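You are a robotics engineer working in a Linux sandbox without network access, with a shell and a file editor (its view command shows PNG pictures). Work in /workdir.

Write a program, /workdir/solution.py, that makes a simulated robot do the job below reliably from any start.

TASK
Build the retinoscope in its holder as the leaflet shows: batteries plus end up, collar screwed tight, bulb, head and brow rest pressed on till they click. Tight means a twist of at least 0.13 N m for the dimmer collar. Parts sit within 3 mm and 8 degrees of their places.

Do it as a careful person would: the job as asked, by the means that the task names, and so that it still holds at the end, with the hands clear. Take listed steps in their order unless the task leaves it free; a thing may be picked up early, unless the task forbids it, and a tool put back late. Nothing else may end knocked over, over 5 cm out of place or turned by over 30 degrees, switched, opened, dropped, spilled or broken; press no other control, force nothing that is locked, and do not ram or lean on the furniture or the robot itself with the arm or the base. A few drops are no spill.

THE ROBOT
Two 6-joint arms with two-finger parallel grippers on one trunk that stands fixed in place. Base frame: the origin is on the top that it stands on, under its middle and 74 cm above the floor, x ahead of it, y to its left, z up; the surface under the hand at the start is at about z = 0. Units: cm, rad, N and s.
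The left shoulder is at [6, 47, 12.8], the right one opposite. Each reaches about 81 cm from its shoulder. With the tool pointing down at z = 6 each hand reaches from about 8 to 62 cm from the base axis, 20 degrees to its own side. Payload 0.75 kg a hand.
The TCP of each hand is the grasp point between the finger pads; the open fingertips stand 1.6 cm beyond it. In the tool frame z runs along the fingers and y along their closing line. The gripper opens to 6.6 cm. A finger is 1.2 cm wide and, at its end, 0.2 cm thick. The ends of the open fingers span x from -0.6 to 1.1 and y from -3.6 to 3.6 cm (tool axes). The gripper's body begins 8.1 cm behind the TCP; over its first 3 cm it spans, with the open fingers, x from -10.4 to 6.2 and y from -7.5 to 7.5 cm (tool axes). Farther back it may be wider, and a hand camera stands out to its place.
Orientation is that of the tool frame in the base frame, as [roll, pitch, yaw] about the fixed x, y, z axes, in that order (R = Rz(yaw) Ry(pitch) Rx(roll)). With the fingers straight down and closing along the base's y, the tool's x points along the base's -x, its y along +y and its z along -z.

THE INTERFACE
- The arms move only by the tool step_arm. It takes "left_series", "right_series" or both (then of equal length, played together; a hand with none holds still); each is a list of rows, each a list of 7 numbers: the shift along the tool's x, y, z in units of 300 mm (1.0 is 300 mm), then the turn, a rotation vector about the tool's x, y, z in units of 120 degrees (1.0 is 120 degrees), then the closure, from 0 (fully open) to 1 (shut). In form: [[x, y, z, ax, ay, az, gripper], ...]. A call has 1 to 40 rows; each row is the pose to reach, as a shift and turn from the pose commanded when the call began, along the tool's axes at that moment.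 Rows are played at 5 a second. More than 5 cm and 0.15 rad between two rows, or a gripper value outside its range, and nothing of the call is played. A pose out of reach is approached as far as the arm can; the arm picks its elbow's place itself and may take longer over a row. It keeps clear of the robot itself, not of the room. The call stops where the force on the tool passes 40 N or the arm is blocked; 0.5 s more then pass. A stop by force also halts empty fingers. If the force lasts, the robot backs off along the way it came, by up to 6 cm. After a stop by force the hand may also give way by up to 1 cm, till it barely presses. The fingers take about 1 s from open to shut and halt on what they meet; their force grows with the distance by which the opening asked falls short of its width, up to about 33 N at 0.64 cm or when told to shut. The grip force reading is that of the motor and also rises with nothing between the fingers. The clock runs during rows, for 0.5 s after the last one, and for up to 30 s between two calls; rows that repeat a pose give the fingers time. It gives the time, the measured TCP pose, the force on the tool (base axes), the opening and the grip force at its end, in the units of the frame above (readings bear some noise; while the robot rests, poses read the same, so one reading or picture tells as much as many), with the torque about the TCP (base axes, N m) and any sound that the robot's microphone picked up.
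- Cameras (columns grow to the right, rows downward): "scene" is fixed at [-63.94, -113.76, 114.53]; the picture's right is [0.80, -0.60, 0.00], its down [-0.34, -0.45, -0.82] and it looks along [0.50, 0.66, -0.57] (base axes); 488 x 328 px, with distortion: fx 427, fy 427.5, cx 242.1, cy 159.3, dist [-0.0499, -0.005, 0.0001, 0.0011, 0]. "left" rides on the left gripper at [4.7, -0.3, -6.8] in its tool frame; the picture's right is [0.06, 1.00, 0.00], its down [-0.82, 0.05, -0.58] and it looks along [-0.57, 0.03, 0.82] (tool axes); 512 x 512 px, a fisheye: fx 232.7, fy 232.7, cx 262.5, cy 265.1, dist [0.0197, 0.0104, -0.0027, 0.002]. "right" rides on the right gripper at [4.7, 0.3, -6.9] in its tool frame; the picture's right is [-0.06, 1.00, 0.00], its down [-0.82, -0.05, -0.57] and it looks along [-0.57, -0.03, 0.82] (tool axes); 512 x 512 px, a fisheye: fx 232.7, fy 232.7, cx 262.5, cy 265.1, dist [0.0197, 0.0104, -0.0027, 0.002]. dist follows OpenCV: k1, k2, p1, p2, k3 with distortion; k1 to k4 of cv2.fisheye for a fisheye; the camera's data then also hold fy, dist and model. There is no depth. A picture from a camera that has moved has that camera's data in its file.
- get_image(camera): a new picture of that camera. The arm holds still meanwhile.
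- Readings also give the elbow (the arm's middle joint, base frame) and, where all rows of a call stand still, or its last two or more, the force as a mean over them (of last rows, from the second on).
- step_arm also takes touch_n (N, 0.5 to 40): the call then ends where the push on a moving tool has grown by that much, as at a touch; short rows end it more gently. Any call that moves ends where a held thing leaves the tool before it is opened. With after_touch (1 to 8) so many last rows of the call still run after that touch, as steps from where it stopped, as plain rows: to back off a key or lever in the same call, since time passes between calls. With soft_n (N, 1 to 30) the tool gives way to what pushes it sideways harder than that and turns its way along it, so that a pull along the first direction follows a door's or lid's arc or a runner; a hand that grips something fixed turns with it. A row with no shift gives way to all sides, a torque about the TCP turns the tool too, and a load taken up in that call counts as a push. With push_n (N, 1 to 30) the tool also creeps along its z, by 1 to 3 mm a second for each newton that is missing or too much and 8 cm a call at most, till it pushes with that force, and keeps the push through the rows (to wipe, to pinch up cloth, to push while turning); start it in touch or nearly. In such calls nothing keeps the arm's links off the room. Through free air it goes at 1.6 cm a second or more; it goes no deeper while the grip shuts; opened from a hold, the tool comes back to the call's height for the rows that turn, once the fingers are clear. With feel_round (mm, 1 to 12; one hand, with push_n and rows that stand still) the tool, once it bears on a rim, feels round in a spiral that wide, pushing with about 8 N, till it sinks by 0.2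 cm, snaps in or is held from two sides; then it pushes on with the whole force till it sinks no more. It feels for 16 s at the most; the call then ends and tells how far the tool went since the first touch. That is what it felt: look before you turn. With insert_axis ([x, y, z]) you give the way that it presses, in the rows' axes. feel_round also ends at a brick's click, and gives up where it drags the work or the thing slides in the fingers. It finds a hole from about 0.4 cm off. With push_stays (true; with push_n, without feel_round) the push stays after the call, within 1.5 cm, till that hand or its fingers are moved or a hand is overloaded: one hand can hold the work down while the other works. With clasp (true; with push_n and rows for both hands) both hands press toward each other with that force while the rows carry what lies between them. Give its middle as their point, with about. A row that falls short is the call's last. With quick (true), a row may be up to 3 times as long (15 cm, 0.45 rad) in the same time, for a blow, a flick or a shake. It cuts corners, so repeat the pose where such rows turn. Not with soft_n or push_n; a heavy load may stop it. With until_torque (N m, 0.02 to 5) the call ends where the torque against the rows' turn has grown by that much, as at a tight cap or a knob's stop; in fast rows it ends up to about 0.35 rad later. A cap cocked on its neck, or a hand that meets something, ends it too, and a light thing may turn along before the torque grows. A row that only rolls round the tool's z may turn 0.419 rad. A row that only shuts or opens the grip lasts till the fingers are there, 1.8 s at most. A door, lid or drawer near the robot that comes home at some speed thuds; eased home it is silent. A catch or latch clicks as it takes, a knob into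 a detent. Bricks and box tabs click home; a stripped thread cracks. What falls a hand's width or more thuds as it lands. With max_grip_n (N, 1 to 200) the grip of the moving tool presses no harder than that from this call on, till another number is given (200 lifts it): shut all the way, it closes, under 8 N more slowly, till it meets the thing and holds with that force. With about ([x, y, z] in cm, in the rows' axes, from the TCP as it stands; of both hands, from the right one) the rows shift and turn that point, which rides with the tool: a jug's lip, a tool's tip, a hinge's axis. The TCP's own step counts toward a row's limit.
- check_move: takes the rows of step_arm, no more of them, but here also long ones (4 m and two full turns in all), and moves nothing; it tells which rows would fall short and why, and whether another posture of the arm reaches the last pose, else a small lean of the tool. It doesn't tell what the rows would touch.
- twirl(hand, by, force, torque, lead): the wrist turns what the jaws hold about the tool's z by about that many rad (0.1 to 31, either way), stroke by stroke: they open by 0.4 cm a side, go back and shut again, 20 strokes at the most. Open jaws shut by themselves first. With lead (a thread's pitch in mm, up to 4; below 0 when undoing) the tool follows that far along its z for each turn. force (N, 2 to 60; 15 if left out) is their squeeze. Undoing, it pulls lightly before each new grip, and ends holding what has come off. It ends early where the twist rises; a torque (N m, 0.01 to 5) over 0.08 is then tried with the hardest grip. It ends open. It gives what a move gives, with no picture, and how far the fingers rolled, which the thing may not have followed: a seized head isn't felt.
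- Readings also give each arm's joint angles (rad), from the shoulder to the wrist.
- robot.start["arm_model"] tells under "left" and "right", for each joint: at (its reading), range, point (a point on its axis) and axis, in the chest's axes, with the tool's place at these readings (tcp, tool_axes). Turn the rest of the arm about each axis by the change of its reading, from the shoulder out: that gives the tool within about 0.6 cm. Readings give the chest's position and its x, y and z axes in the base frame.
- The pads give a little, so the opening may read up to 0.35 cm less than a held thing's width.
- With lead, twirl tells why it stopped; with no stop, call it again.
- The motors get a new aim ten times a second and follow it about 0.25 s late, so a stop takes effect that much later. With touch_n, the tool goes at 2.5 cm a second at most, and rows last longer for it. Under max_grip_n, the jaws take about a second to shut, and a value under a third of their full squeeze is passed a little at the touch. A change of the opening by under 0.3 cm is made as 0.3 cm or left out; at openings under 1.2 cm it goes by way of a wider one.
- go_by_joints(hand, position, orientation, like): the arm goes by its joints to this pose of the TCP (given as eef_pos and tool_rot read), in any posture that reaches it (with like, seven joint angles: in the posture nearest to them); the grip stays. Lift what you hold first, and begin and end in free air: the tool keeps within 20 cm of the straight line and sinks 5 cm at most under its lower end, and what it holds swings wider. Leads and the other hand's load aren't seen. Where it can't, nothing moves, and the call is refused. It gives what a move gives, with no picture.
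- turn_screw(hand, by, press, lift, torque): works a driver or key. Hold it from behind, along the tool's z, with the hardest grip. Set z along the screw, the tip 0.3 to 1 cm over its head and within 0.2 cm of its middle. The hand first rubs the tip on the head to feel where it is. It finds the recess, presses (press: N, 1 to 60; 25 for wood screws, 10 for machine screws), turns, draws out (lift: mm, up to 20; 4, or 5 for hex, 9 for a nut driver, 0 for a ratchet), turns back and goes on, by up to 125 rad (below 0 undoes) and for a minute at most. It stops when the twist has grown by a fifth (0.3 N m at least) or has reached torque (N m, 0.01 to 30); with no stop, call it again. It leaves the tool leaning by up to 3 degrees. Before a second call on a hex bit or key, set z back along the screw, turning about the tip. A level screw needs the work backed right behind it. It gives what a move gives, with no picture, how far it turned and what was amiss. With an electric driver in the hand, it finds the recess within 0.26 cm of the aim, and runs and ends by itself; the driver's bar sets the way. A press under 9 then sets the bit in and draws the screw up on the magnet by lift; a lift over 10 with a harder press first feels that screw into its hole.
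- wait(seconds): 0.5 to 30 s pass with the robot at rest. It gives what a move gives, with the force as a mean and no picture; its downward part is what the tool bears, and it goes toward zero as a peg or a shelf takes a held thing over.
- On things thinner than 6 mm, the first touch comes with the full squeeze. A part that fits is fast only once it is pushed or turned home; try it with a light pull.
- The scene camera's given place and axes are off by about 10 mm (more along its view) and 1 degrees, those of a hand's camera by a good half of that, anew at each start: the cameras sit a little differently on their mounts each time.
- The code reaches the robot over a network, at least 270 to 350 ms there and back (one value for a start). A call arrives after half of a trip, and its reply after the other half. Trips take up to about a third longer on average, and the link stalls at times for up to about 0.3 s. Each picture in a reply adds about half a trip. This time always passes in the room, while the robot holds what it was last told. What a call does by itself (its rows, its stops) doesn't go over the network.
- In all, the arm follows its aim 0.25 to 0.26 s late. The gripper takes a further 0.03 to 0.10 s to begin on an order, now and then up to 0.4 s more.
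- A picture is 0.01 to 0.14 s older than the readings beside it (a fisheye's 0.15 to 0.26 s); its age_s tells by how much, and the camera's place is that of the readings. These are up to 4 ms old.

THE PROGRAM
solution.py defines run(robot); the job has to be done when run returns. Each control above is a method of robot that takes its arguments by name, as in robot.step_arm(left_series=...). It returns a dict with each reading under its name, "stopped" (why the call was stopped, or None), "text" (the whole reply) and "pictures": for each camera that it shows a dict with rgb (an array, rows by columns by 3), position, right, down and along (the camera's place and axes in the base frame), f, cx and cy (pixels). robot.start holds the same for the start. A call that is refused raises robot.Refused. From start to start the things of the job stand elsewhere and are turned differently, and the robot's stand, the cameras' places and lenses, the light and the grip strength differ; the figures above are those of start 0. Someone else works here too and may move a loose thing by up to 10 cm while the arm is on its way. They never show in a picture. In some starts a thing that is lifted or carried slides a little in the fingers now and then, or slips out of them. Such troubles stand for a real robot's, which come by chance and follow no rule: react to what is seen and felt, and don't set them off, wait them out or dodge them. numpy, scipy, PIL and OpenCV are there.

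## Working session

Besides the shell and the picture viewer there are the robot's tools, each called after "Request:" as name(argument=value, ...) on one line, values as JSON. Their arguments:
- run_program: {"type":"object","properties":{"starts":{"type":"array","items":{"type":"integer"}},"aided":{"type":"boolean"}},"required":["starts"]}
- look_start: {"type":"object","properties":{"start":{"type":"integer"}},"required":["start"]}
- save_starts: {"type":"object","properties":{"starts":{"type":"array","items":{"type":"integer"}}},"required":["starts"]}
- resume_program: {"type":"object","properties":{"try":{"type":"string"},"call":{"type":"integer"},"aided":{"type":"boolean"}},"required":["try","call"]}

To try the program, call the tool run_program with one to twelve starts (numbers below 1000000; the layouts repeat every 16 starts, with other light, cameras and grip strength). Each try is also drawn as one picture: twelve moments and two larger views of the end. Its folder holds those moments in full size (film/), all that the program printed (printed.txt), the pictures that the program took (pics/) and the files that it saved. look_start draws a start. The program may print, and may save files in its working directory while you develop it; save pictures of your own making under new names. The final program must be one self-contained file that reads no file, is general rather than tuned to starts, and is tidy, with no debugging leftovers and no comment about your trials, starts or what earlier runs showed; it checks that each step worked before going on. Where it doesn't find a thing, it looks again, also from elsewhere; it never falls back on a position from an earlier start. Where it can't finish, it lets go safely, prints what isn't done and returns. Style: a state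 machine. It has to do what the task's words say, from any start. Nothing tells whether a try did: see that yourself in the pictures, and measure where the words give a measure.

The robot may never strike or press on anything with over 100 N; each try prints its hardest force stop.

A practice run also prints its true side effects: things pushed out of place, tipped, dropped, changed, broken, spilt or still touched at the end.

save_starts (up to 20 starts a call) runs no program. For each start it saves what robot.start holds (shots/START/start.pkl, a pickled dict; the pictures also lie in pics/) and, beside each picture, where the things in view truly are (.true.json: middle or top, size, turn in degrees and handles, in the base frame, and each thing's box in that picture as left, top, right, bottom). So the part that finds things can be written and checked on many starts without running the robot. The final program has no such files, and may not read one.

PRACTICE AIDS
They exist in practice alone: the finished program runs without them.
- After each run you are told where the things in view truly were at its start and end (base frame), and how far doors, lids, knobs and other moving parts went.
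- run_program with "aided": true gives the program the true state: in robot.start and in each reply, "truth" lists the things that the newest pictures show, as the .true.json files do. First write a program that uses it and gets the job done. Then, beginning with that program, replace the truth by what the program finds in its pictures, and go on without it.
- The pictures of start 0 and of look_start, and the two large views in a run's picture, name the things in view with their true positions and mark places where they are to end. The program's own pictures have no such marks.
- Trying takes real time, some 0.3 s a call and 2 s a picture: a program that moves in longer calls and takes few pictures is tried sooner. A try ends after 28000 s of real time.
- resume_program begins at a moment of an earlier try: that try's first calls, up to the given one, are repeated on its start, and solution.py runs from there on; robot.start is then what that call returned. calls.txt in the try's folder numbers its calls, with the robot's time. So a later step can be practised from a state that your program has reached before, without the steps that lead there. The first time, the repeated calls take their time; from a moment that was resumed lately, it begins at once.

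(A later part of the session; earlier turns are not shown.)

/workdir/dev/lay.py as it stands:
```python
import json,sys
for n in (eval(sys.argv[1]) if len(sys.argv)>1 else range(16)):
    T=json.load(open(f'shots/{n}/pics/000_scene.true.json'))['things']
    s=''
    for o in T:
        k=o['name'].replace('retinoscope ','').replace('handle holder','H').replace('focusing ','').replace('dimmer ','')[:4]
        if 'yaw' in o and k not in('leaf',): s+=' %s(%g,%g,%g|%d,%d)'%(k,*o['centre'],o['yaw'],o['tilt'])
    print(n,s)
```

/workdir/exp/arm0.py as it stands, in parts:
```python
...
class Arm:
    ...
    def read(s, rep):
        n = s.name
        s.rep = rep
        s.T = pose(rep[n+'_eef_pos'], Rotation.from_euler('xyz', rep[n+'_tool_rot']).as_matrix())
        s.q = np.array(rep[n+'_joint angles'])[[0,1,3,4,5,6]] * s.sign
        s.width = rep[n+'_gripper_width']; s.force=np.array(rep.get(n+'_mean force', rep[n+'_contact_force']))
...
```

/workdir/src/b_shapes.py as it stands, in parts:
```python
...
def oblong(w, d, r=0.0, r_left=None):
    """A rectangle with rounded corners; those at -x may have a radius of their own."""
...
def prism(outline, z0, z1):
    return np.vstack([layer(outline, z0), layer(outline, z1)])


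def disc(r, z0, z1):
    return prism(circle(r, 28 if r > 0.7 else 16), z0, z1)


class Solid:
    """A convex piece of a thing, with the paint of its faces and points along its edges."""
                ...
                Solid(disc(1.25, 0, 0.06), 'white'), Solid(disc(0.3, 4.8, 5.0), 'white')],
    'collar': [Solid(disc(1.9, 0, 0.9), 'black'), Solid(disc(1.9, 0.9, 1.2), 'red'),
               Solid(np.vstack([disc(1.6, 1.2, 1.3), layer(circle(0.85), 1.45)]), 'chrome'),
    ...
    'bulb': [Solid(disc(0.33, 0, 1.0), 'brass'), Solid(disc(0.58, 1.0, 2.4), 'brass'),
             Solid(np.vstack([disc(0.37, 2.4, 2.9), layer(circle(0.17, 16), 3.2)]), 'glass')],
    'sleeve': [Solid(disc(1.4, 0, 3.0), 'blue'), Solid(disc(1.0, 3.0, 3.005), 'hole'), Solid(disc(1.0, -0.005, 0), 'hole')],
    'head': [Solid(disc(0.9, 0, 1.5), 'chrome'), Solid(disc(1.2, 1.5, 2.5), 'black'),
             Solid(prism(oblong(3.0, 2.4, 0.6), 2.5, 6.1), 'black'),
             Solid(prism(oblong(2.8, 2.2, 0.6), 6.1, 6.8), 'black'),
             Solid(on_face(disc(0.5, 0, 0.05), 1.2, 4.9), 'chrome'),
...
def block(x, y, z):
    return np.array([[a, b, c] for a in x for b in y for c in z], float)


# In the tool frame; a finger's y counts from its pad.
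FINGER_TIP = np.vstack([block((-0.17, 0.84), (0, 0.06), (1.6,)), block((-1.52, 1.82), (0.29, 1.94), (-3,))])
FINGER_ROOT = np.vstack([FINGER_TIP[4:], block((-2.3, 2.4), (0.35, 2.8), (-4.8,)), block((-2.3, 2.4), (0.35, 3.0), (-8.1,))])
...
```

```bash
cd /workdir; cat dev/common.py dev/cal.py dev/shape.py dev/t1.py dev/t4.py dev/show.py; cat exp/e10.py; python3 dev/lay.py
```

```text
import glob,pickle,sys,time,os
sys.path.insert(0,'/workdir/dev')
from show import grid
def source(parts='abc'):
    return ''.join(open(f).read() for f in sorted(glob.glob('/workdir/src/*.py')) if os.path.basename(f)[0] in parts)
def load(run): return pickle.load(open(f'/workdir/runs/{run}/pics.pkl','rb'))
def tru(p,name,k=0): return [o for o in p['truth'] if name in o['name']][k]
def overlay(view,groups,centre=None,half=256,size=512,rgb=None,found=False):
    import numpy as np,cv2
    c=np.array([255.5,255.5]) if centre is None else np.array(centre); s=size/(2*half)
    M=np.array([[-s,0,s*c[0]+size/2],[0,-s,s*c[1]+size/2]])
    im=cv2.warpAffine(np.clip(view.rgb,0,255).astype(np.uint8)[:,:,::-1].copy(),M,(size,size),flags=cv2.INTER_CUBIC)
    for g in groups:
        if g.view is view:
            X=g.points@g.body.T[:3,:3].T+g.body.T[:3,3]
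            for i,p in enumerate(view.project(X)):
                q=M@np.r_[p,1]; t=1 if g.trust is None else g.trust[i]
                cv2.circle(im,(int(q[0]*16),int(q[1]*16)),20,(0,255,0) if t>0.3 else (0,0,255),-1,cv2.LINE_AA,4)
    return im
def wire(im,view,bodies,centre=None,half=256,size=512,col=(0,255,255)):
    import numpy as np,cv2
    c=np.array([255.5,255.5]) if centre is None else np.array(centre); s=size/(2*half)
    M=np.array([[-s,0,s*c[0]+size/2],[0,-s,s*c[1]+size/2]])
    for b in bodies:
        eye=(view.T[:3,3]-b.T[:3,3])@b.T[:3,:3]
        for so in b.solids:
            for p in view.project(so.points[so.outline(eye)]@b.T[:3,:3].T+b.T[:3,3]):
                q=M@np.r_[p,1]; cv2.circle(im,(int(q[0]*16),int(q[1]*16)),12,col,-1,cv2.LINE_AA,4)
    return im
"""calibrate the views of a dataset run (truth-seeded); cache poses in tmp/cal_RUN.pkl"""
from t1 import *
exec(source('d'))
def hands_for(run):
    class F: start=pickle.load(open(f'/workdir/shots/{int(run.split("start")[1])%16}/start.pkl','rb'))
    return {n:Hand(F,n) for n in ('left','right')}
def alltruth(P):
    T={}
    for p in P:
        for o in p['truth'] or []: T[o['name'],tuple(o['centre'])]=o
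    return list(T.values())
def calibrate(run):
    P=load(run); H=hands_for(run); B=marks(P); parts=truebodies(alltruth(P)); V=[]
    for n,h in H.items():
        S=[p for p in P if p['hand']==n]; h.nominal=h.mount=nominal(P,n)
        ok=[p for p in S if p['width']>1][:5]; h.mount=find_mount(ok,[p['width'] for p in ok],h.nominal)
        for p in S:
            if p['tag'] in('start','half') or p['width']<1: continue
            h.q,h.width=p['q'],p['width']; v=h.view(p); v.p=p; V.append(v)
    bel={n:Belief(h.doubt) for n,h in H.items()}
    for v in V: bel[v.hand.name].link([v]+v.blockers,v.tool[:3,3],v.basis)
    fit(V[::max(1,len(V)//12)],B,B+parts,list(bel.values()),(30,22,14,8,4))
    G=fit(V,B,B+parts,list(bel.values())+[loose([v]+v.blockers,0.04,0.1) for v in V]+[loose([b],(0.04,0.04,1e-3),(1e-2,1e-2,0.4)) for b in B],(4,3,2))
    sup=[support([g for g in G if g.view is v])[1] for v in V]; print(run,np.min(sup).round(2),np.median(sup).round(2))
    pickle.dump(dict(views=[([i for i,p in enumerate(P) if p is v.p][0],v.T,v.hand.mount,q) for v,q in zip(V,sup)],marks=[b.T for b in B]),open(f'/workdir/tmp/cal_{run}.pkl','wb'))
def calibrated(run):
    P=load(run); D=pickle.load(open(f'/workdir/tmp/cal_{run}.pkl','rb')); V=[]
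    for i,T,M,q in D['views']:
        if q>0.33:
            v=View(P[i]); v.T=T; v.p=P[i]; v.i=i; v.blockers=fingers_at(T@inv(M),P[i]['width']); V.append(v)
    return V,[Body(k,T) for k,T in zip(('board','holder'),D['marks'])],truebodies(alltruth(P))
RUNS=[f'005_start{n}' for n in (0,1,2,4,5,6,7,8,9,11,12,13)]+[f'009_start{n}' for n in (3,10,14,15)]
if __name__=='__main__':
    for r in (sys.argv[1:] or RUNS): calibrate(r)
"""joint refinement of solid dimensions given calibrated views; usage: shape.py kind"""
from cal import *
def problems_for(kind,runs=RUNS):
    out=[]
    for run in runs:
        V,B,parts=calibrated(run)
        for b in parts:
            if b.kind!=kind: continue
            o=b.o; W=[v for v in V if v.faces(b) and np.linalg.norm(v.centre-b.centre)<30]
            if kind in('head','brow rest','handle'):
                cands=[]
                rolls=(0,180) if kind!='handle' else ((0,) if o['tilt']<5 else (0,20,40))
                R0=b.T[:3,:3]
                for tiltaxis in ([R0] if o['tilt']<5 else [about(EZ,o['yaw'])@about(EX,sg*o['tilt']) for sg in(1,-1)]+[about(EZ,o['yaw'])@about(EY,sg*o['tilt']) for sg in(1,-1)]):
                    for r in rolls:
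                        R=tiltaxis@about(EZ,r); b.T=pose(o['centre']-R@b.middle,R)
                        G=fit(W[:8],[b],B+parts,[loose([b],0.05,1.5)],(3,2)); cands.append((support(G)[0],b.T))
                b.T=max(cands,key=lambda c:c[0])[1]
            elif o['tilt']>5:
                cands=[]
                for yaw in range(0,360,20):
                    R=about(EZ,yaw)@about(EX,o['tilt']); b.T=pose(o['centre']-R@b.middle,R)
                    G=fit(W[:5],[b],B+parts,[loose([b],0.05,(2,2,10))],(4,2)); cands.append((support(G)[0],b.T))
                b.T=max(cands,key=lambda c:c[0])[1]
            if o['tilt']==0: b.T[2,3]=round((o['centre'][2]-b.middle[2])*10)/10
            bel=[loose([b],(0.1,0.1,0.01 if o['tilt']==0 else 0.04),(0.2,0.2,2) if o['tilt']==0 else 2)]
            G=fit(W,[b],B+parts,bel,(3,2,2)); out.append((G,bel,run,b))
    return out
def refine(problems,kind,fixed=()):
    S=SHAPES[kind]; keys=('hx','hy','z0','z1','x','y'); N=6*len(S)+1
    A=np.zeros((N,N)); rhs=np.zeros(N); res=[]
    for G,(bel,),run,b in problems:
        H=np.zeros((6+N,6+N)); g=np.zeros(6+N); H[:6,:6]=bel.firmness; g[:6]=bel.firmness@bel.moved
        for e in G:
            world,miss,slope=e.linearise(); w=e.weights*e.trust/(1+(miss/0.6)**2); res.append(miss[e.trust>0.4])
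            J=np.zeros((len(miss),6+N)); J[:,:6]=np.c_[slope,cross(world-b.centre,slope)]; L=slope@b.T[:3,:3]
            for i,s in enumerate(S):
                m=(np.abs(e.points[:,None]-s.points[None]).sum(2)<1e-9).any(1)
                lo,hi=s.corners.min(0),s.corners.max(0); u=(e.points[m]-(lo+hi)/2)/(hi-lo)*2; k=6+6*i; flat=hi[2]-lo[2]<0.02
                if abs((hi-lo)[0]-(hi-lo)[1])<0.01: J[m,k]=L[m,0]*u[:,0]+L[m,1]*u[:,1]
                else: J[m,k]=L[m,0]*u[:,0]; J[m,k+1]=L[m,1]*u[:,1]
                J[m,k+2]=0 if flat else L[m,2]*(1-u[:,2])/2; J[m,k+3]=L[m,2]*(1 if flat else (1+u[:,2])/2)
                if kind in('head','brow rest'): J[m,k+4]=L[m,0]; J[m,k+5]=L[m,1]
            a,c=(np.log(e.view.sample(e.view.rgb,(e.found+sg*2*e.normals)[None])[0].mean(-1)+12) for sg in(1,-1))
            J[:,-1]=np.clip(a-c,-1.5,1.5)
            H+=J.T@(w[:,None]*J); g+=J.T@(w*miss)
        Hi=np.linalg.inv(H[:6,:6]); A+=H[6:,6:]-H[6:,:6]@Hi@H[:6,6:]; rhs+=g[6:]-H[6:,:6]@Hi@g[:6]
    pri=np.r_[np.full(N-1,1/0.2**2),1e9 if 'bias' in fixed else 1]
    C=np.linalg.inv(A+np.diag(pri)); d=-C@rhs; sd=np.sqrt(np.diag(C))
    print(kind,'med',np.median(abs(np.concatenate(res))).round(2),'bias px',d[-1].round(2),'sup',np.array([support(p[0])[1] for p in problems]))
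    for i,s in enumerate(S):
        lo,hi=s.corners.min(0),s.corners.max(0); v=np.r_[(hi-lo)[:2]/2,lo[2],hi[2],((hi+lo)/2)[:2]]
        print('  %2d'%i,' '.join('%s %.2f%+.3f%s'%(a,v[m],d[6*i+m],'?' if sd[6*i+m]>0.02 else ' ') for m,a in enumerate(keys) if sd[6*i+m]<0.15))
if __name__=='__main__':
    ims=[]
    for kind in sys.argv[1:]:
        Q=problems_for(kind); refine(Q,kind); refine(Q,kind,['bias'])
        best=sorted([(np.linalg.norm(g.view.centre-p[3].centre),i,id(g),g) for i,p in enumerate(Q) for g in p[0] if g.weights.sum()>0.6*max(h.weights.sum() for h in p[0])]); seen=set(); n=0
        for dist,i,_,g in best:
            if i in seen or n==6: continue
            seen.add(i); n+=1; ims.append(overlay(g.view,[g],g.view.project(g.body.centre),g.body.radius*1.15/dist*233,300))
    cv2.imwrite('tmp/m.png',grid(ims,6))
from common import *
exec(source('abc'))
np.set_printoptions(linewidth=220,suppress=True,precision=2)
NAMES={'handle':'pe handle','battery':'battery','sleeve':'sleeve','collar':'collar','bulb':'bulb','head':'head','brow rest':'brow'}
def truebodies(truth):
    out=[]
    for k,n in NAMES.items():
        for o in truth:
            if n in o['name']:
                b=Body(k); R=about(EZ,o['yaw'])@about(EX,o['tilt']); b.T=pose(o['centre']-R@b.middle,R); b.o=o; out.append(b)
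    return out
def marks(P):
    B=[]
    for n in ('board','holder'):
        o=[o for p in P for o in (p['truth'] or []) if n in o['name']][0]; B.append(Body(n,pose(o['centre'][:2]+[0],about(EZ,o['yaw']))))
    return B
def nominal(P,hand):
    L=[inv(p['tool'])@View(p).read for p in P if p['hand']==hand][:1]
    return L[0]
from t1 import *
from scipy.optimize import least_squares
# finger silhouettes: parameters of the hull + a mount per hand
def hull(x):
    t0,t1_,th,b0,b1,yi,yo=x
    return np.array([[t0,0,1.6],[t1_,0,1.6],[t0,th,1.6],[t1_,th,1.6],[b0,yi,-3],[b1,yi,-3],[b0,yo,-3],[b1,yo,-3]])
sets=[load('006_start8')[:6]]
for s in (0,1,2,4,5,6,7,8,9,11,12,13):
    P=load(f'005_start{s}'); sets+=[[P[i] for i in (0,1,2,3)],[P[i] for i in (4,6,7,8,9)]]
x=np.array([-0.17,0.84,0.06,-1.52,1.82,0.29,1.94]); M=np.zeros((len(sets),6))
views=[[View(p) for p in S] for S in sets]
NOM={}
for S,V in zip(sets,views):
    NOM.setdefault(S[0]['hand'],[]).extend(inv(p['tool'])@v.read for p,v in zip(S,V))
NOM={h:pose(np.mean([T[:3,3] for T in L],0),Rotation.from_matrix([T[:3,:3] for T in L]).mean().as_matrix()) for h,L in NOM.items()}
def mount(k,m): N=NOM[sets[k][0]['hand']]; return pose(N[:3,3]+m[:3],turn(m[3:])@N[:3,:3])
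for k,S in enumerate(sets):
    N=NOM[S[0]['hand']]; T=find_mount(S,[p['width'] for p in S],N); M[k]=np.r_[T[:3,3]-N[:3,3],turn_vector(T[:3,:3]@N[:3,:3].T)]
for it,reach in enumerate((4,3,2,2)):
    H=hull(x); sol=[Solid(H*[1,sd,1],'hand',spacing=0.15) for sd in(1,-1)]; obs=[]; keepG=[]
    for k,(S,V) in enumerate(zip(sets,views)):
        for p,v in zip(S,V):
            v.T=shifted(mount(k,M[k]),[0,0,100]); B=[Body('finger',pose([0,sd*p['width']/2,100]),[s]) for s,sd in zip(sol,(1,-1))]
            for b,sd in zip(B,(1,-1)):
                g=Edges(v,b,B); g.paints=np.where(g.own,PAINT['hand'],PAINT['room']); g.search(reach,reach>4); keepG.append(g)
                m=(g.points[:,2]>-2.9)&(g.trust>0.4); Q=g.points[m]*[1,sd,1]
                t=(1.6-Q[:,2])/4.6; lo=x[0]*(1-t)+x[3]*t; hi=x[1]*(1-t)+x[4]*t; yl=x[5]*t; yh=x[2]*(1-t)+x[6]*t
                obs.append((k,v,sd,p['width'],t,(Q[:,0]-lo)/(hi-lo),(Q[:,1]-yl)/(yh-yl),g.found[m],g.normals[m]))
    def res(z):
        x,M=z[:7],z[7:].reshape(-1,6); out=[(M/[.5,.5,.5,.01,.01,.01]).ravel(),[(x[2]-0.1)*30]]; Ts=[mount(k,m) for k,m in enumerate(M)]
        for k,v,sd,w,t,a,b,found,n in obs:
            Q=np.c_[(1-a)*(x[0]*(1-t)+x[3]*t)+a*(x[1]*(1-t)+x[4]*t),sd*(w/2+(1-b)*x[5]*t+b*(x[2]*(1-t)+x[6]*t)),1.6-4.6*t]
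            out.append(((v.lens((Q-Ts[k][:3,3])@Ts[k][:3,:3])-found)*n).sum(1)*0.5)
        return np.concatenate(out)
    z=np.r_[x,M.ravel()]
    for _ in range(3):
        r=res(z); J=np.stack([(res(z+1e-4*e)-r)/1e-4 for e in np.eye(len(z))],1); w=1/(1+(r/(reach/6))**2); w[:M.size+1]=1
        z=z-np.linalg.solve(J.T@(w[:,None]*J),J.T@(w*r))
    x,M=z[:7],z[7:].reshape(-1,6); print(x.round(2),np.median(abs(r[M.size:]))*2)
print(np.c_[M[:,:3],np.degrees(M[:,3:])].round(2)[:9]); print('mean',M.mean(0).round(3),'sd',M.std(0).round(3))
for h,N in NOM.items(): print(h,N[:3,3].round(2))
cv2.imwrite('tmp/m.png',grid([overlay(v,keepG,(255,230),170,600) for v in (views[0][0],views[0][3],views[0][5],views[4][0],views[3][1],views[8][1])],3))
import sys,pickle,cv2,numpy as np
def grid(ims,n):
    while len(ims)%n: ims.append(np.zeros_like(ims[0]))
    return np.vstack([np.hstack(ims[i:i+n]) for i in range(0,len(ims),n)])
if __name__=='__main__':
    P=pickle.load(open(sys.argv[1]+'/pics.pkl','rb'))
    idx=eval(sys.argv[2]); n=int(sys.argv[3]); sc=float(sys.argv[4]); crop=eval(sys.argv[5]) if len(sys.argv)>5 else (0,0,512,512)
    ims=[]
    for i in idx:
        im=P[i]['rgb'][::-1,::-1,::-1][crop[1]:crop[3],crop[0]:crop[2]]
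        im=cv2.resize(im,None,fx=sc,fy=sc,interpolation=cv2.INTER_CUBIC).copy()
        cv2.putText(im,f"{i} {P[i]['tag']}",(4,16),0,0.55,(0,0,255),2); ims.append(im)
    cv2.imwrite('tmp/m.png',grid(ims,n))
def run(robot):
    s=Lab(robot,'012_start3'); L,R=s.L,s.R
    try:
        hd=s.parts['handle'][0]; s.snap(R)
        s.drop(R,5.5,7)
        hd.T=pose(s.holder.T[:3,3]+[0,0,1.2],about(EZ,-100))
        s.look([R],[([hd],0.1,1)],'handle in')
        for b in s.parts['battery']:
            g=inv(b.T)@pose(b.T[:3,3]+[0,0,4.7],tool_axes(80,20))
            s.take(R,b,g,4.5,rise=13)
            goal=s.spin(b,s.top(10.8))
            s.carry_to(R,shifted(goal,[0,0,2.5]))
            s.look([R],[([b],0.2,2),([hd],0.05,0.5)],'above')
            goal=s.spin(b,s.top(10.8))
            s.lower(R,goal,(1.2,0.6,0.3,-0.2,-0.8,-1.5,-2.2,-2.8))
            s.look([R],[([b],0.2,2)],'in')
            s.drop(R,4.5,6); s.snap(R,'after'); print(s.show('battery'))
            b.T=shifted(b.T,[0,0,-3])
        b=s.parts['collar'][0]
        g=inv(b.T)@pose(b.T[:3,3]+[0,0,1.7],tool_axes(80,20))
        s.take(R,b,g,5.5,rise=15)
        goal=s.spin(b,s.top(10.8))
        s.carry_to(R,shifted(goal,[0,0,2.5]))
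        s.look([R],[([b],0.2,2),([hd],0.05,0.5)],'above')
        goal=s.spin(b,s.top(10.8))
        s.lower(R,goal,(1.2,0.6,0.3,0,-0.3,-0.6,-0.9,-1.2,-1.5))
        s.look([R],[([b],0.2,2)],'on')
        s.drop(R,5.5,6); s.look([R],[([b],0.2,2)],'after')
    finally: s.save()
0  H(18.4,5.3,1.7|9,0) hand(23.5,-0.1,2.7|-25,88) batt(14.2,-14.7,3.3|-90,0) batt(19.8,-15.7,3.3|-172,0) slee(1.9,-12.9,1.3|97,90) coll(19.7,-23.9,2.3|-102,0) bulb(18.4,-19.3,1.4|88,90) head(9.6,-13,2|-168,92) brow(7.1,-18.2,1.5|14,90) boar(14.2,-14.7,1.4|-90,0)
1  H(16.7,8.8,1.7|31,0) hand(6.1,-19,6.2|-113,0) batt(21.1,-23.6,3.3|159,0) batt(8.4,-27.4,1.3|178,90) slee(17.7,-16.5,2.3|-172,0) coll(5.2,-24.7,1.9|96,15) bulb(10.7,-12.6,1.4|-96,90) head(5.5,-12.9,2|66,90) brow(12.7,-19.4,1.5|-133,90) boar(14.6,-14.6,1.4|-89,0)
2  H(20.8,8.4,1.7|75,0) hand(19.8,-10.2,6.2|-93,0) batt(7.7,-15.1,3.3|25,0) batt(13.3,-21.9,3.3|-53,0) slee(14,-12.2,2.3|133,0) coll(19.5,-16.2,2.3|-93,0) bulb(7.8,-9.6,2.5|-93,0) head(19.6,-24.4,2|108,92) brow(6.7,-23.5,1.5|-1,90)
3  H(15.2,1.3,1.7|-160,0) hand(18.5,-13,6.2|-90,0) batt(5.6,-19.3,3.3|145,0) batt(12.6,-25.1,3.3|-50,0) slee(12.5,-19.1,2.3|90,0) coll(18.5,-19,2.3|-90,0) bulb(10.6,-15.7,1.4|-134,90) head(18.6,-25,4.2|-90,0) brow(6.6,-24.6,1.8|-90,0) boar(12.5,-19.1,1.4|-90,0)
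4  H(17.7,6.6,1.7|-44,0) hand(20.2,-8.7,6.2|-90,0) batt(0.5,-22.2,1.3|-89,90) batt(14.8,-23.6,3.3|79,0) slee(14.2,-8.7,2.3|-90,0) coll(20.2,-14.7,2.3|-90,0) bulb(8.2,-8.7,2.5|-90,0) head(13.5,-15.9,4.3|-180,1) brow(5.3,-15,1.5|-114,90) boar(14.2,-14.7,1.4|-90,0)
5  H(19,6.8,1.7|119,0) hand(20.2,-8.7,6.2|-90,0) batt(14.2,-14.7,3.3|-90,0) batt(7.5,-13.9,3.3|73,0) slee(14.2,-8.7,2.3|-90,0) coll(20.2,-14.7,2.3|-90,0) bulb(9.4,-9.8,1.4|105,90) head(3.8,-21.9,1.8|-48,102) brow(14.5,-21.3,1.7|13,0) boar(14.2,-14.7,1.4|-90,0)
6  H(21.4,11.2,1.7|-103,0) hand(30.1,-6.8,1.6|84,90) batt(11.3,-14.2,3.3|-177,0) batt(14.2,-20.7,3.3|-50,0) slee(14.2,-8.7,2.3|-90,0) coll(20.2,-14.7,2.3|-90,0) bulb(5.3,-11.9,1.4|48,90) head(20.2,-20.7,4.2|-90,0) brow(8.2,-20.2,1.8|-90,0) boar(14.2,-14.7,1.4|-90,0)
7  H(21.5,7.9,1.7|23,0) hand(20.6,-0.3,2.5|-177,80) batt(7.1,-15.8,3.3|16,0) batt(15.2,-21.5,3.3|-51,0) slee(2.9,-21.2,1.3|-83,90) coll(21.3,-15.6,2.3|-91,0) bulb(14.5,-11.2,1.4|44,90) head(21.2,-21.6,4.2|-91,0) brow(12.8,-15.6,1.5|-73,90) boar(15.3,-15.5,1.4|-91,0)
8  H(21.6,6.7,1.7|-109,0) hand(28.8,-0.5,1.6|156,90) batt(4.8,-23.4,3.3|-180,0) batt(12.1,-28.3,1.3|-180,90) slee(11.3,-8,2.3|-11,0) coll(16.2,-10.9,2.3|87,0) bulb(5.9,-15.1,1.4|-23,90) head(17.9,-20.7,2|165,92) brow(9.5,-16.2,1.5|72,90)
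9  H(20.1,12.7,1.7|51,0) hand(20.2,-8.7,6.2|-90,0) batt(14.2,-14.7,3.3|-90,0) batt(7.1,-13.2,3.3|-113,0) slee(14.2,-8.7,2.3|-90,0) coll(3.8,-20.8,2|-176,20) bulb(8.2,-8.7,2.5|-90,0) head(10.6,-19.8,2|-177,92) brow(20.1,-25.8,0.9|-1,180) boar(14.2,-14.7,1.4|-90,0)
10  H(20.8,4,1.7|-95,0) hand(19.6,-8.6,6.2|-90,0) batt(5.6,-12.2,3.3|159,0) batt(13.6,-20.6,3.3|-50,0) slee(13.6,-8.6,2.3|-90,0) coll(19.6,-14.6,2.3|-90,0) head(19.6,-20.6,4.2|-90,0) brow(5.4,-23.2,1.5|-163,90)
11  H(21.7,9.3,1.7|-60,0) hand(21.4,-7.9,6.2|-92,0) batt(19.8,-13.1,3.3|-98,0) batt(1.7,-20.2,1.3|89,90) slee(15.4,-7.8,2.3|-92,0) coll(8.8,-12.6,2.3|66,0) bulb(14.6,-15.9,1.4|81,90) head(21.1,-19.9,4.2|-92,0) brow(12.7,-23.6,1.4|31,109) boar(15.3,-13.8,1.4|-92,0)
12  H(15.7,-2.5,1.7|42,0) hand(7.5,-23.2,6.2|37,0) batt(12.9,-23.6,3.3|-86,0) batt(10.3,-30.3,3.3|-167,0) slee(12.5,-17.6,2.3|-86,0) coll(18.9,-23.1,2.3|-86,0) bulb(16.2,-19,1.5|-141,97) head(19.3,-29.1,4.2|-86,0) brow(5.5,-31.2,1.5|-90,90)
13  H(19.2,5.6,1.7|48,0) hand(20.2,-8.7,6.2|-90,0) batt(14.2,-14.7,3.3|-90,0) batt(9.3,-11.3,3.3|27,0) slee(14.2,-8.7,2.3|-90,0) coll(20.2,-14.7,2.3|-90,0) bulb(10.5,-24,1.4|82,90) head(3.1,-23.3,1.2|13,90) brow(8.2,-16.9,1.5|176,90) boar(14.2,-14.7,1.4|-90,0)
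14  H(21.9,7.7,1.7|95,0) hand(19.9,-7.8,6.2|-88,0) batt(14.1,-14,3.3|-88,0) batt(9.3,-10.8,3.3|138,0) slee(13.9,-8,2.3|-88,0) coll(21.5,-13.3,2.3|-92,0) bulb(-0.4,-15.2,0.6|165,90) head(20.3,-19.8,4.2|-88,0) brow(8.3,-19.7,1.8|-88,0)
15  H(18.7,10.5,1.7|132,0) hand(20.5,-8.5,6.2|-93,0) batt(14.2,-14.2,3.3|-93,0) batt(5.3,-12.9,3.3|-146,0) slee(20.5,-22.8,2.3|98,0) coll(20.1,-16.6,2.3|-93,0) bulb(16.2,-23.9,1.4|-13,90) head(10.9,-19.9,2|164,90) brow(4.9,-21.5,1.5|16,90)
```

View /workdir/start0/pics/000_scene.png

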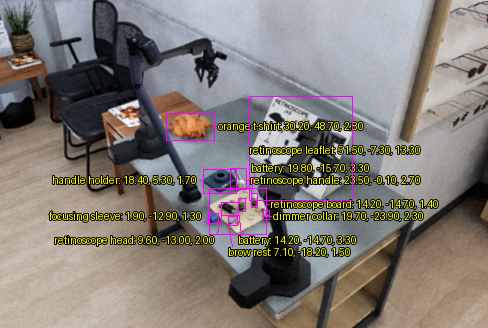

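```bash
cd /workdir; python3 - <<'E'
import re
p='src/b_shapes.py'; s=open(p).read()
s=s.replace("block((-0.17, 0.84), (0, 0.06), (1.6,)), block((-1.52, 1.82), (0.29, 1.94), (-3,))","block((-0.17, 0.89), (0, 0.02), (1.6,)), block((-1.52, 1.82), (0.28, 1.97), (-3,))")
open(p,'w').write(s)
E
time (python3 dev/cal.py 005_start0 005_start1 005_start2 005_start4 005_start5 005_start6 009_start3 009_start10 > tmp/c1.txt & python3 dev/cal.py 005_start7 005_start8 005_start9 005_start11 005_start12 005_start13 009_start14 009_start15 > tmp/c2.txt; wait); cat tmp/c1.txt tmp/c2.txt
```

```text
005_start0 0.47 0.54
005_start1 0.49 0.55
005_start2 0.58 0.59
005_start4 0.52 0.57
005_start5 0.49 0.56
005_start6 0.58 0.61
009_start3 0.4 0.52
009_start10 0.3 0.45
005_start7 0.54 0.58
005_start8 0.46 0.58
005_start9 0.55 0.58
005_start11 0.54 0.6
005_start12 0.42 0.52
005_start13 0.54 0.6
009_start14 0.47 0.53
009_start15 0.44 0.51
real	0m47.190s
user	1m32.307s
sys	0m1.061s
```

```bash
cd /workdir; time python3 dev/shape.py handle battery collar sleeve bulb head "brow rest"
```

```text
handle med 0.37 bias px -0.13 sup [0.23 0.44 0.51 0.51 0.51 0.16 0.32 0.3  0.53 0.55 0.5  0.55 0.53 0.49 0.56 0.54]
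   0 hx 1.59-0.018  hy 1.84-0.018  z0 0.00-0.006? z1 2.10+0.120?
   1 hx 1.60+0.007  z1 9.80-0.022?
   2 hx 1.55-0.003  z0 9.80-0.040? z1 10.80-0.001 
   3 hx 1.38+0.005  z1 10.80-0.019 
handle med 0.37 bias px -0.0 sup [0.23 0.44 0.51 0.51 0.51 0.16 0.32 0.3  0.53 0.55 0.5  0.55 0.53 0.49 0.56 0.54]
   0 hx 1.59-0.016  hy 1.84-0.018  z0 0.00-0.006? z1 2.10+0.116?
   1 hx 1.60+0.005  z1 9.80-0.009?
   2 hx 1.55-0.002  z0 9.80-0.038? z1 10.80-0.002 
   3 hx 1.38-0.007  z1 10.80-0.018 
battery med 0.39 bias px 0.35 sup [0.35 0.36 0.47 0.36 0.48 0.44 0.43 0.41 0.34 0.48 0.39 0.45 0.47 0.45 0.53 0.46 0.37 0.54 0.46 0.47 0.44 0.56 0.35 0.51 0.5  0.41 0.58 0.43 0.49 0.56 0.45 0.54]
   0 hx 1.30-0.003  z0 0.06+0.115? z1 3.40+0.012?
   1 hx 1.29-0.010  z0 3.40-0.002  z1 4.80+0.002 
   2 hx 1.25+0.002? z0 0.00+0.085? z1 0.06+0.086?
   3 
battery med 0.39 bias px 0.0 sup [0.35 0.36 0.47 0.36 0.48 0.44 0.43 0.41 0.34 0.48 0.39 0.45 0.47 0.45 0.53 0.46 0.37 0.54 0.46 0.47 0.44 0.56 0.35 0.51 0.5  0.41 0.58 0.43 0.49 0.56 0.45 0.54]
   0 hx 1.30+0.016  z0 0.06+0.065? z1 3.40+0.018?
   1 hx 1.29-0.019  z0 3.40+0.023  z1 4.80+0.008 
   2 hx 1.25+0.011? z0 0.00+0.048? z1 0.06+0.062?
   3 
collar med 0.33 bias px 0.04 sup [0.35 0.28 0.47 0.43 0.47 0.45 0.43 0.43 0.33 0.43 0.42 0.47 0.37 0.36 0.37 0.34]
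   0 hx 1.90+0.023  z0 0.00+0.058? z1 0.90+0.093?
   1 hx 1.90+0.019  z0 0.90+0.093? z1 1.20-0.071?
   2 hx 1.60-0.021  z0 1.20+0.061  z1 1.45-0.020?
   3 hx 0.85+0.014  z1 3.00+0.014?
collar med 0.33 bias px 0.0 sup [0.35 0.28 0.47 0.43 0.47 0.45 0.43 0.43 0.33 0.43 0.42 0.47 0.37 0.36 0.37 0.34]
   0 hx 1.90+0.024  z0 0.00+0.051? z1 0.90+0.097?
   1 hx 1.90+0.020  z0 0.90+0.097? z1 1.20-0.070?
   2 hx 1.60-0.023  z0 1.20+0.061  z1 1.45-0.017?
   3 hx 0.85+0.014  z1 3.00+0.014?
sleeve med 0.21 bias px -0.11 sup [0.4  0.51 0.49 0.42 0.46 0.49 0.41 0.48 0.46 0.48 0.47 0.49 0.37 0.47 0.45 0.42]
   0 hx 1.40-0.010  z0 0.00+0.015? z1 3.00+0.008 
   1 hx 1.00+0.020  z1 3.00-0.036?
   2 
sleeve med 0.21 bias px -0.0 sup [0.4  0.51 0.49 0.42 0.46 0.49 0.41 0.48 0.46 0.48 0.47 0.49 0.37 0.47 0.45 0.42]
   0 hx 1.40-0.014  z0 0.00+0.029  z1 3.00+0.009 
   1 hx 1.00+0.012  z1 3.00-0.037?
   2 
bulb med 0.54 bias px 0.55 sup [0.45 0.53 0.39 0.33 0.39 0.61 0.49 0.46 0.34 0.47 0.44 0.44 0.49 0.4  0.31 0.35]
   0 hx 0.33+0.004  z0 0.00+0.038?
   1 hx 0.58-0.007  z0 1.00+0.050? z1 2.40+0.013?
   2 hx 0.37-0.025  z0 2.40+0.018? z1 3.20-0.001?
bulb med 0.54 bias px 0.0 sup [0.45 0.53 0.39 0.33 0.39 0.61 0.49 0.46 0.34 0.47 0.44 0.44 0.49 0.4  0.31 0.35]
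   0 hx 0.33+0.006  z0 0.00+0.023?
   1 hx 0.58+0.010  z0 1.00+0.044? z1 2.40+0.025?
   2 hx 0.37-0.037  z0 2.40+0.026? z1 3.20-0.012?
head med 0.43 bias px -0.06 sup [0.48 0.5  0.54 0.39 0.51 0.4  0.36 0.53 0.53 0.36 0.34 0.45 0.36 0.38 0.44 0.47]
   0 hx 0.90-0.012  z0 0.00-0.007  z1 1.50-0.088? x 0.00+0.007? y 0.00+0.013?
   1 hx 1.20+0.041  z0 1.50-0.055? x 0.00+0.009? y 0.00+0.023?
   2 hx 1.50-0.003  hy 1.20-0.027  z0 2.50-0.016? z1 6.10-0.004? x 0.00-0.004? y 0.00+0.018 
   3 hx 1.40+0.014  hy 1.10-0.019  z1 6.80+0.003  x 0.00-0.004? y 0.00+0.018?
   4 hx 0.50+0.021  hy 0.03-0.004  z0 4.40-0.065? z1 5.40-0.011? x 0.00+0.020? y 1.23-0.003?
   5 hx 1.00-0.021? hy 0.05-0.016  z0 3.90-0.063? z1 5.90+0.045? x 0.00-0.006? y -1.25+0.039?
head med 0.43 bias px -0.0 sup [0.48 0.5  0.54 0.39 0.51 0.4  0.36 0.53 0.53 0.36 0.34 0.45 0.36 0.38 0.44 0.47]
   0 hx 0.90-0.012  z0 0.00-0.004  z1 1.50-0.080? x 0.00+0.007? y 0.00+0.012?
   1 hx 1.20+0.036  z0 1.50-0.049  x 0.00+0.009? y 0.00+0.023?
   2 hx 1.50-0.008  hy 1.20-0.032  z0 2.50-0.011? z1 6.10-0.004? x 0.00-0.004? y 0.00+0.018 
   3 hx 1.40+0.010  hy 1.10-0.023  z1 6.80+0.001  x 0.00-0.004? y 0.00+0.018?
   4 hx 0.50+0.025  hy 0.03-0.004  z0 4.40-0.067? z1 5.40-0.005? x 0.00+0.021? y 1.23-0.005?
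   5 hx 1.00-0.019? hy 0.05-0.016  z0 3.90-0.072? z1 5.90+0.045? x 0.00-0.006? y -1.25+0.043?
brow rest med 0.37 bias px 0.3 sup [0.4  0.42 0.48 0.4  0.45 0.49 0.42 0.44 0.41 0.43 0.39 0.5  0.37 0.41 0.49 0.4 ]
   0 hx 0.55-0.018  hy 0.25+0.013? z0 0.00+0.009? z1 0.60+0.005? x 0.00+0.002? y 0.00+0.026?
   1 hx 2.20+0.001  hy 0.70-0.008  z0 0.60+0.027? z1 1.80+0.001? x 0.00-0.002? y 0.00+0.020?
brow rest med 0.37 bias px 0.0 sup [0.4  0.42 0.48 0.4  0.45 0.49 0.42 0.44 0.41 0.43 0.39 0.5  0.37 0.41 0.49 0.4 ]
   0 hx 0.55-0.023  hy 0.25+0.010? z0 0.00+0.008? z1 0.60+0.000? x 0.00+0.004? y 0.00+0.021?
   1 hx 2.20+0.006  hy 0.70-0.005  z0 0.60+0.024? z1 1.80-0.001? x 0.00-0.001? y 0.00+0.011?
real	0m54.771s
user	0m51.627s
sys	0m1.837s
```

View /workdir/tmp/m.png

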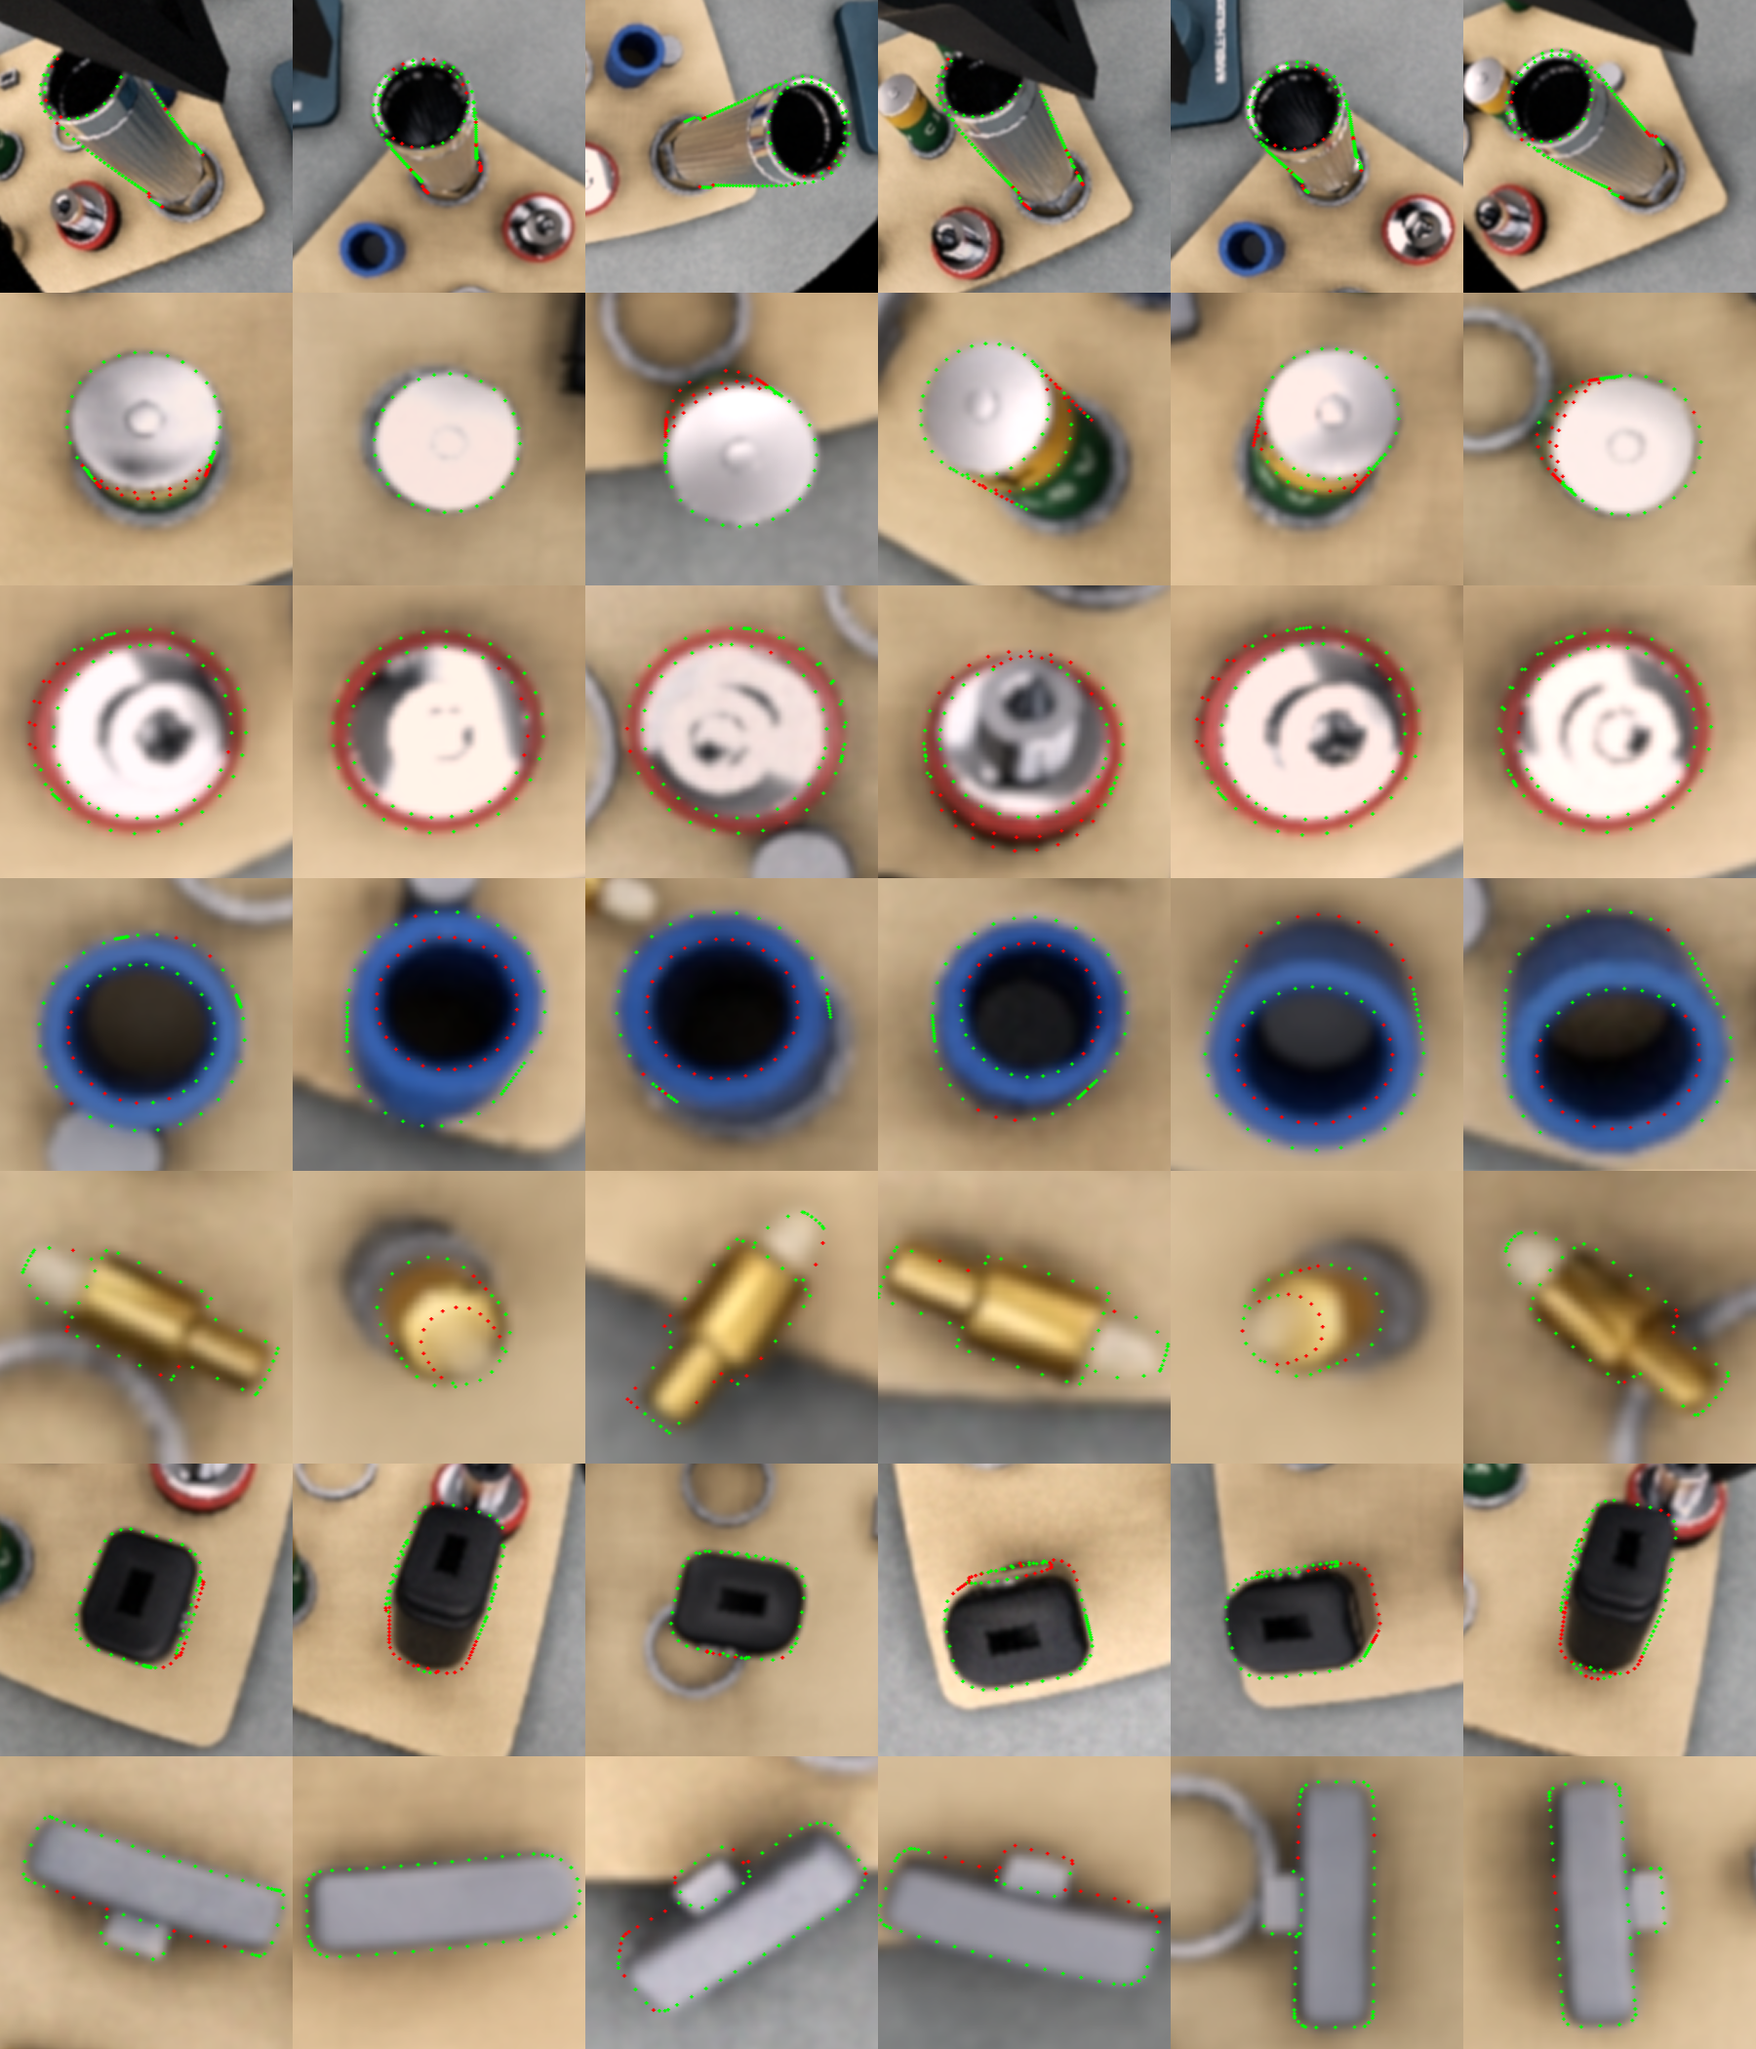

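```bash
cd /workdir; python3 - <<'E'
p='src/b_shapes.py'; s=open(p).read()
s=s.replace("Solid(disc(1.9, 0, 0.9), 'black'), Solid(disc(1.9, 0.9, 1.2), 'red')","Solid(disc(1.92, 0, 0.9), 'black'), Solid(disc(1.92, 0.9, 1.2), 'red')")
s=s.replace("Solid(disc(0.9, 0, 1.5), 'chrome'), Solid(disc(1.2, 1.5, 2.5), 'black')","Solid(disc(0.89, 0, 1.45), 'chrome'), Solid(disc(1.22, 1.45, 2.5), 'black')")
s=s.replace("Solid(prism(oblong(3.0, 2.4, 0.6), 2.5, 6.1), 'black')","Solid(prism(oblong(3.0, 2.36, 0.6), 2.5, 6.1), 'black')")
s=s.replace("Solid(prism(oblong(2.8, 2.2, 0.6), 6.1, 6.8), 'black'),","Solid(prism(oblong(2.8, 2.18, 0.6), 6.1, 6.8), 'black'), Solid(prism(oblong(1.2, 0.6), 6.8, 6.805), 'hole'),")
s=s.replace("disc(0.37, 2.4, 2.9)","disc(0.35, 2.4, 2.9)")
open(p,'w').write(s)
E
cat runs/013_start3/calls.txt | cut -c1-110 | sed -n 1,45p; sed -n 1,30p runs/013_start3/printed.txt | cut -c1-220
```

```text
1 3.5 s step_arm
2 3.9 s get_image
3 7.7 s step_arm
4 9.5 s step_arm
5 9.9 s get_image
6 12.1 s step_arm
7 14.7 s step_arm
8 15.1 s get_image
9 19.1 s step_arm
10 23.1 s step_arm
11 23.5 s get_image
12 26.7 s step_arm
13 28.6 s step_arm
14 28.9 s get_image
15 30.7 s step_arm
16 33.5 s step_arm
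17 33.9 s get_image
18 37.1 s step_arm
19 37.4 s get_image
20 41.0 s step_arm
21 44.0 s step_arm
22 44.3 s get_image
23 46.4 s step_arm
24 48.2 s step_arm
25 50.3 s step_arm
26 52.1 s step_arm
27 54.0 s step_arm
28 56.6 s step_arm
29 56.9 s get_image
30 57.4 s get_image
31 59.3 s step_arm
32 60.8 s step_arm
33 62.2 s step_arm
34 64.4 s step_arm
35 65.8 s step_arm
36 67.3 s step_arm
37 69.6 s step_arm
38 71.2 s step_arm
39 73.7 s step_arm
40 75.1 s step_arm
41 76.6 s step_arm
42 78.0 s step_arm
43 79.7 s step_arm
44 81.3 s step_arm
45 83.0 s step_arm
['truth', 'pictures', 'arm_model']
  opened right t 97.2 p [15.07  1.38 10.18] F [-0.53 -1.37 -0.89] M [ 0.14 -0.08  0.03] w 5.49 g 0.0 
  look handle in right arm moved [0.02 0.1 ]
    handle moved [-0.   -0.01 -0.09] [-0.25 -0.12  0.  ] sup [37.7   0.49] at [15.16  1.27  6.52] tilt 0.3 truth [15.2, 1.3, 6.6]|-98,0
  look pre battery right arm moved [0.16 0.17]
    battery moved [-0.01  0.01 -0.26] [-1.25  0.53  0.  ] sup [26.4   0.52] at [  5.59 -19.29   3.04] tilt 1.4 truth [5.6, -19.3, 3.3]|145,0 [12.6, -25.1, 3.3]|-50,0
  grasp miss [-0.02  0.04  0.01] 0.4885190210013003
  shut right t 110.5 p [  5.58 -19.17   5.32] F [-0.64  1.34  7.17] M [-0.42  0.03 -0.09] w 2.45 g 32.8 
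  lifted right t 114.8 p [  5.65 -19.27  18.37] F [-0.45  1.25 -6.31] M [ 0.25 -0.02  0.04] w 2.43 g 33.7 
  look above right arm moved [0.06 0.07]
    battery moved [ 0.01  0.21 -0.29] [ 1.01 -0.13  0.01] sup [44.85  0.58] at [14.87  1.52 16.35] tilt 0.9 truth [14.8, 1.4, 16.6]|143,1 [12.6, -25.1, 3.3]|-50,0
    handle moved [ 0.01 -0.   -0.  ] [ 0.04  0.12 -0.  ] sup [15.8   0.36] at [15.17  1.27  6.52] tilt 0.2 truth [15.2, 1.3, 6.6]|-98,0
   1.20  off [0.04 0.11 1.07] rot [-0.41  0.04  0.18] F [-0.76 -1.79  1.5 ] M [ 0.1   0.07 -0.03] w 2.43
   0.60  off [ 0.11 -0.04  0.28] rot [-0.19 -0.15 -0.01] F [ 2.5  13.82  1.34] M [-0.26  0.12  0.01] w 2.43
   0.30  off [-0.05 -0.09  0.21] rot [-0.13  0.23 -0.03] F [ 2.77 14.52  1.41] M [-0.25 -0.05  0.01] w 2.43
   -0.20  off [ 0.16  0.03 -0.04] rot [ 0.21 -0.3  -0.09] F [0.58 1.8  3.56] M [-0.16  0.12 -0.01] w 2.43
   -0.80  off [ 0.17  0.3  -0.19] rot [ 0.89 -0.39 -0.03] F [ 1.01  3.46 11.52] M [-0.47 -0.11  0.04] w 2.45
  look in right arm moved [0.03 0.02]
    battery moved [ 0.03  0.01 -0.03] [-1.67 -0.69  0.17] sup [33.09  0.56] at [15.33  1.42 14.09] tilt 1.3 truth [15.3, 1.2, 14.4]|143,3 [12.6, -25.1, 3.3]|-50,0
  opened right t 130.3 p [15.18  1.25 16.12] F [0.19 1.26 4.83] M [ 0.03 -0.09 -0.04] w 4.54 g 0.0 
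[15.1, 2.0, 13.8]|148,22 [12.6, -25.1, 3.3]|-50,0
  look pre battery right arm moved [0.05 0.11]
    battery moved [-0.08  0.07 -0.3 ] [-1.35  1.17 -0.02] sup [25.71  0.51] at [ 12.52 -25.03   3.  ] tilt 1.8 truth [15.1, 2.0, 13.8]|148,22 [12.6, -25.1, 3.3]|-50,0
  grasp miss [ 0.07 -0.04 -0.03] 0.17735398133891891
  shut right t 149.0 p [ 12.59 -24.98   5.22] F [ 0.06 -2.09  0.75] M [-0.13  0.06  0.  ] w 2.43 g 33.5 
  lifted right t 153.3 p [ 12.46 -25.11  18.19] F [ 0.39  0.78 -5.99] M [ 0.25 -0.02 -0.03] w 2.45 g 32.9 
  look above right arm moved [0.03 0.01]
    battery moved [0.11 0.26 0.06] [ 1.64 -1.2   0.04] sup [36.88  0.52] at [15.44  1.7  16.86] tilt 1.9 truth [14.8, 3.0, 13.3]|-163,94 [15.4, 1.6, 17.2]|-50,1
    handle moved [-0.   -0.03 -0.01] [ 0.35 -0.01  0.  ] sup [15.26  0.38] at [15.17  1.24  6.51] tilt 0.2 truth [15.2, 1.2, 6.6]|-100,0
   1.20  off [0.27 0.59 2.15] rot [ 1.67 -0.17 -0.44] F [ 0.93  4.04 12.69] M [ 0.17 -0.19  0.  ] w 2.45
```

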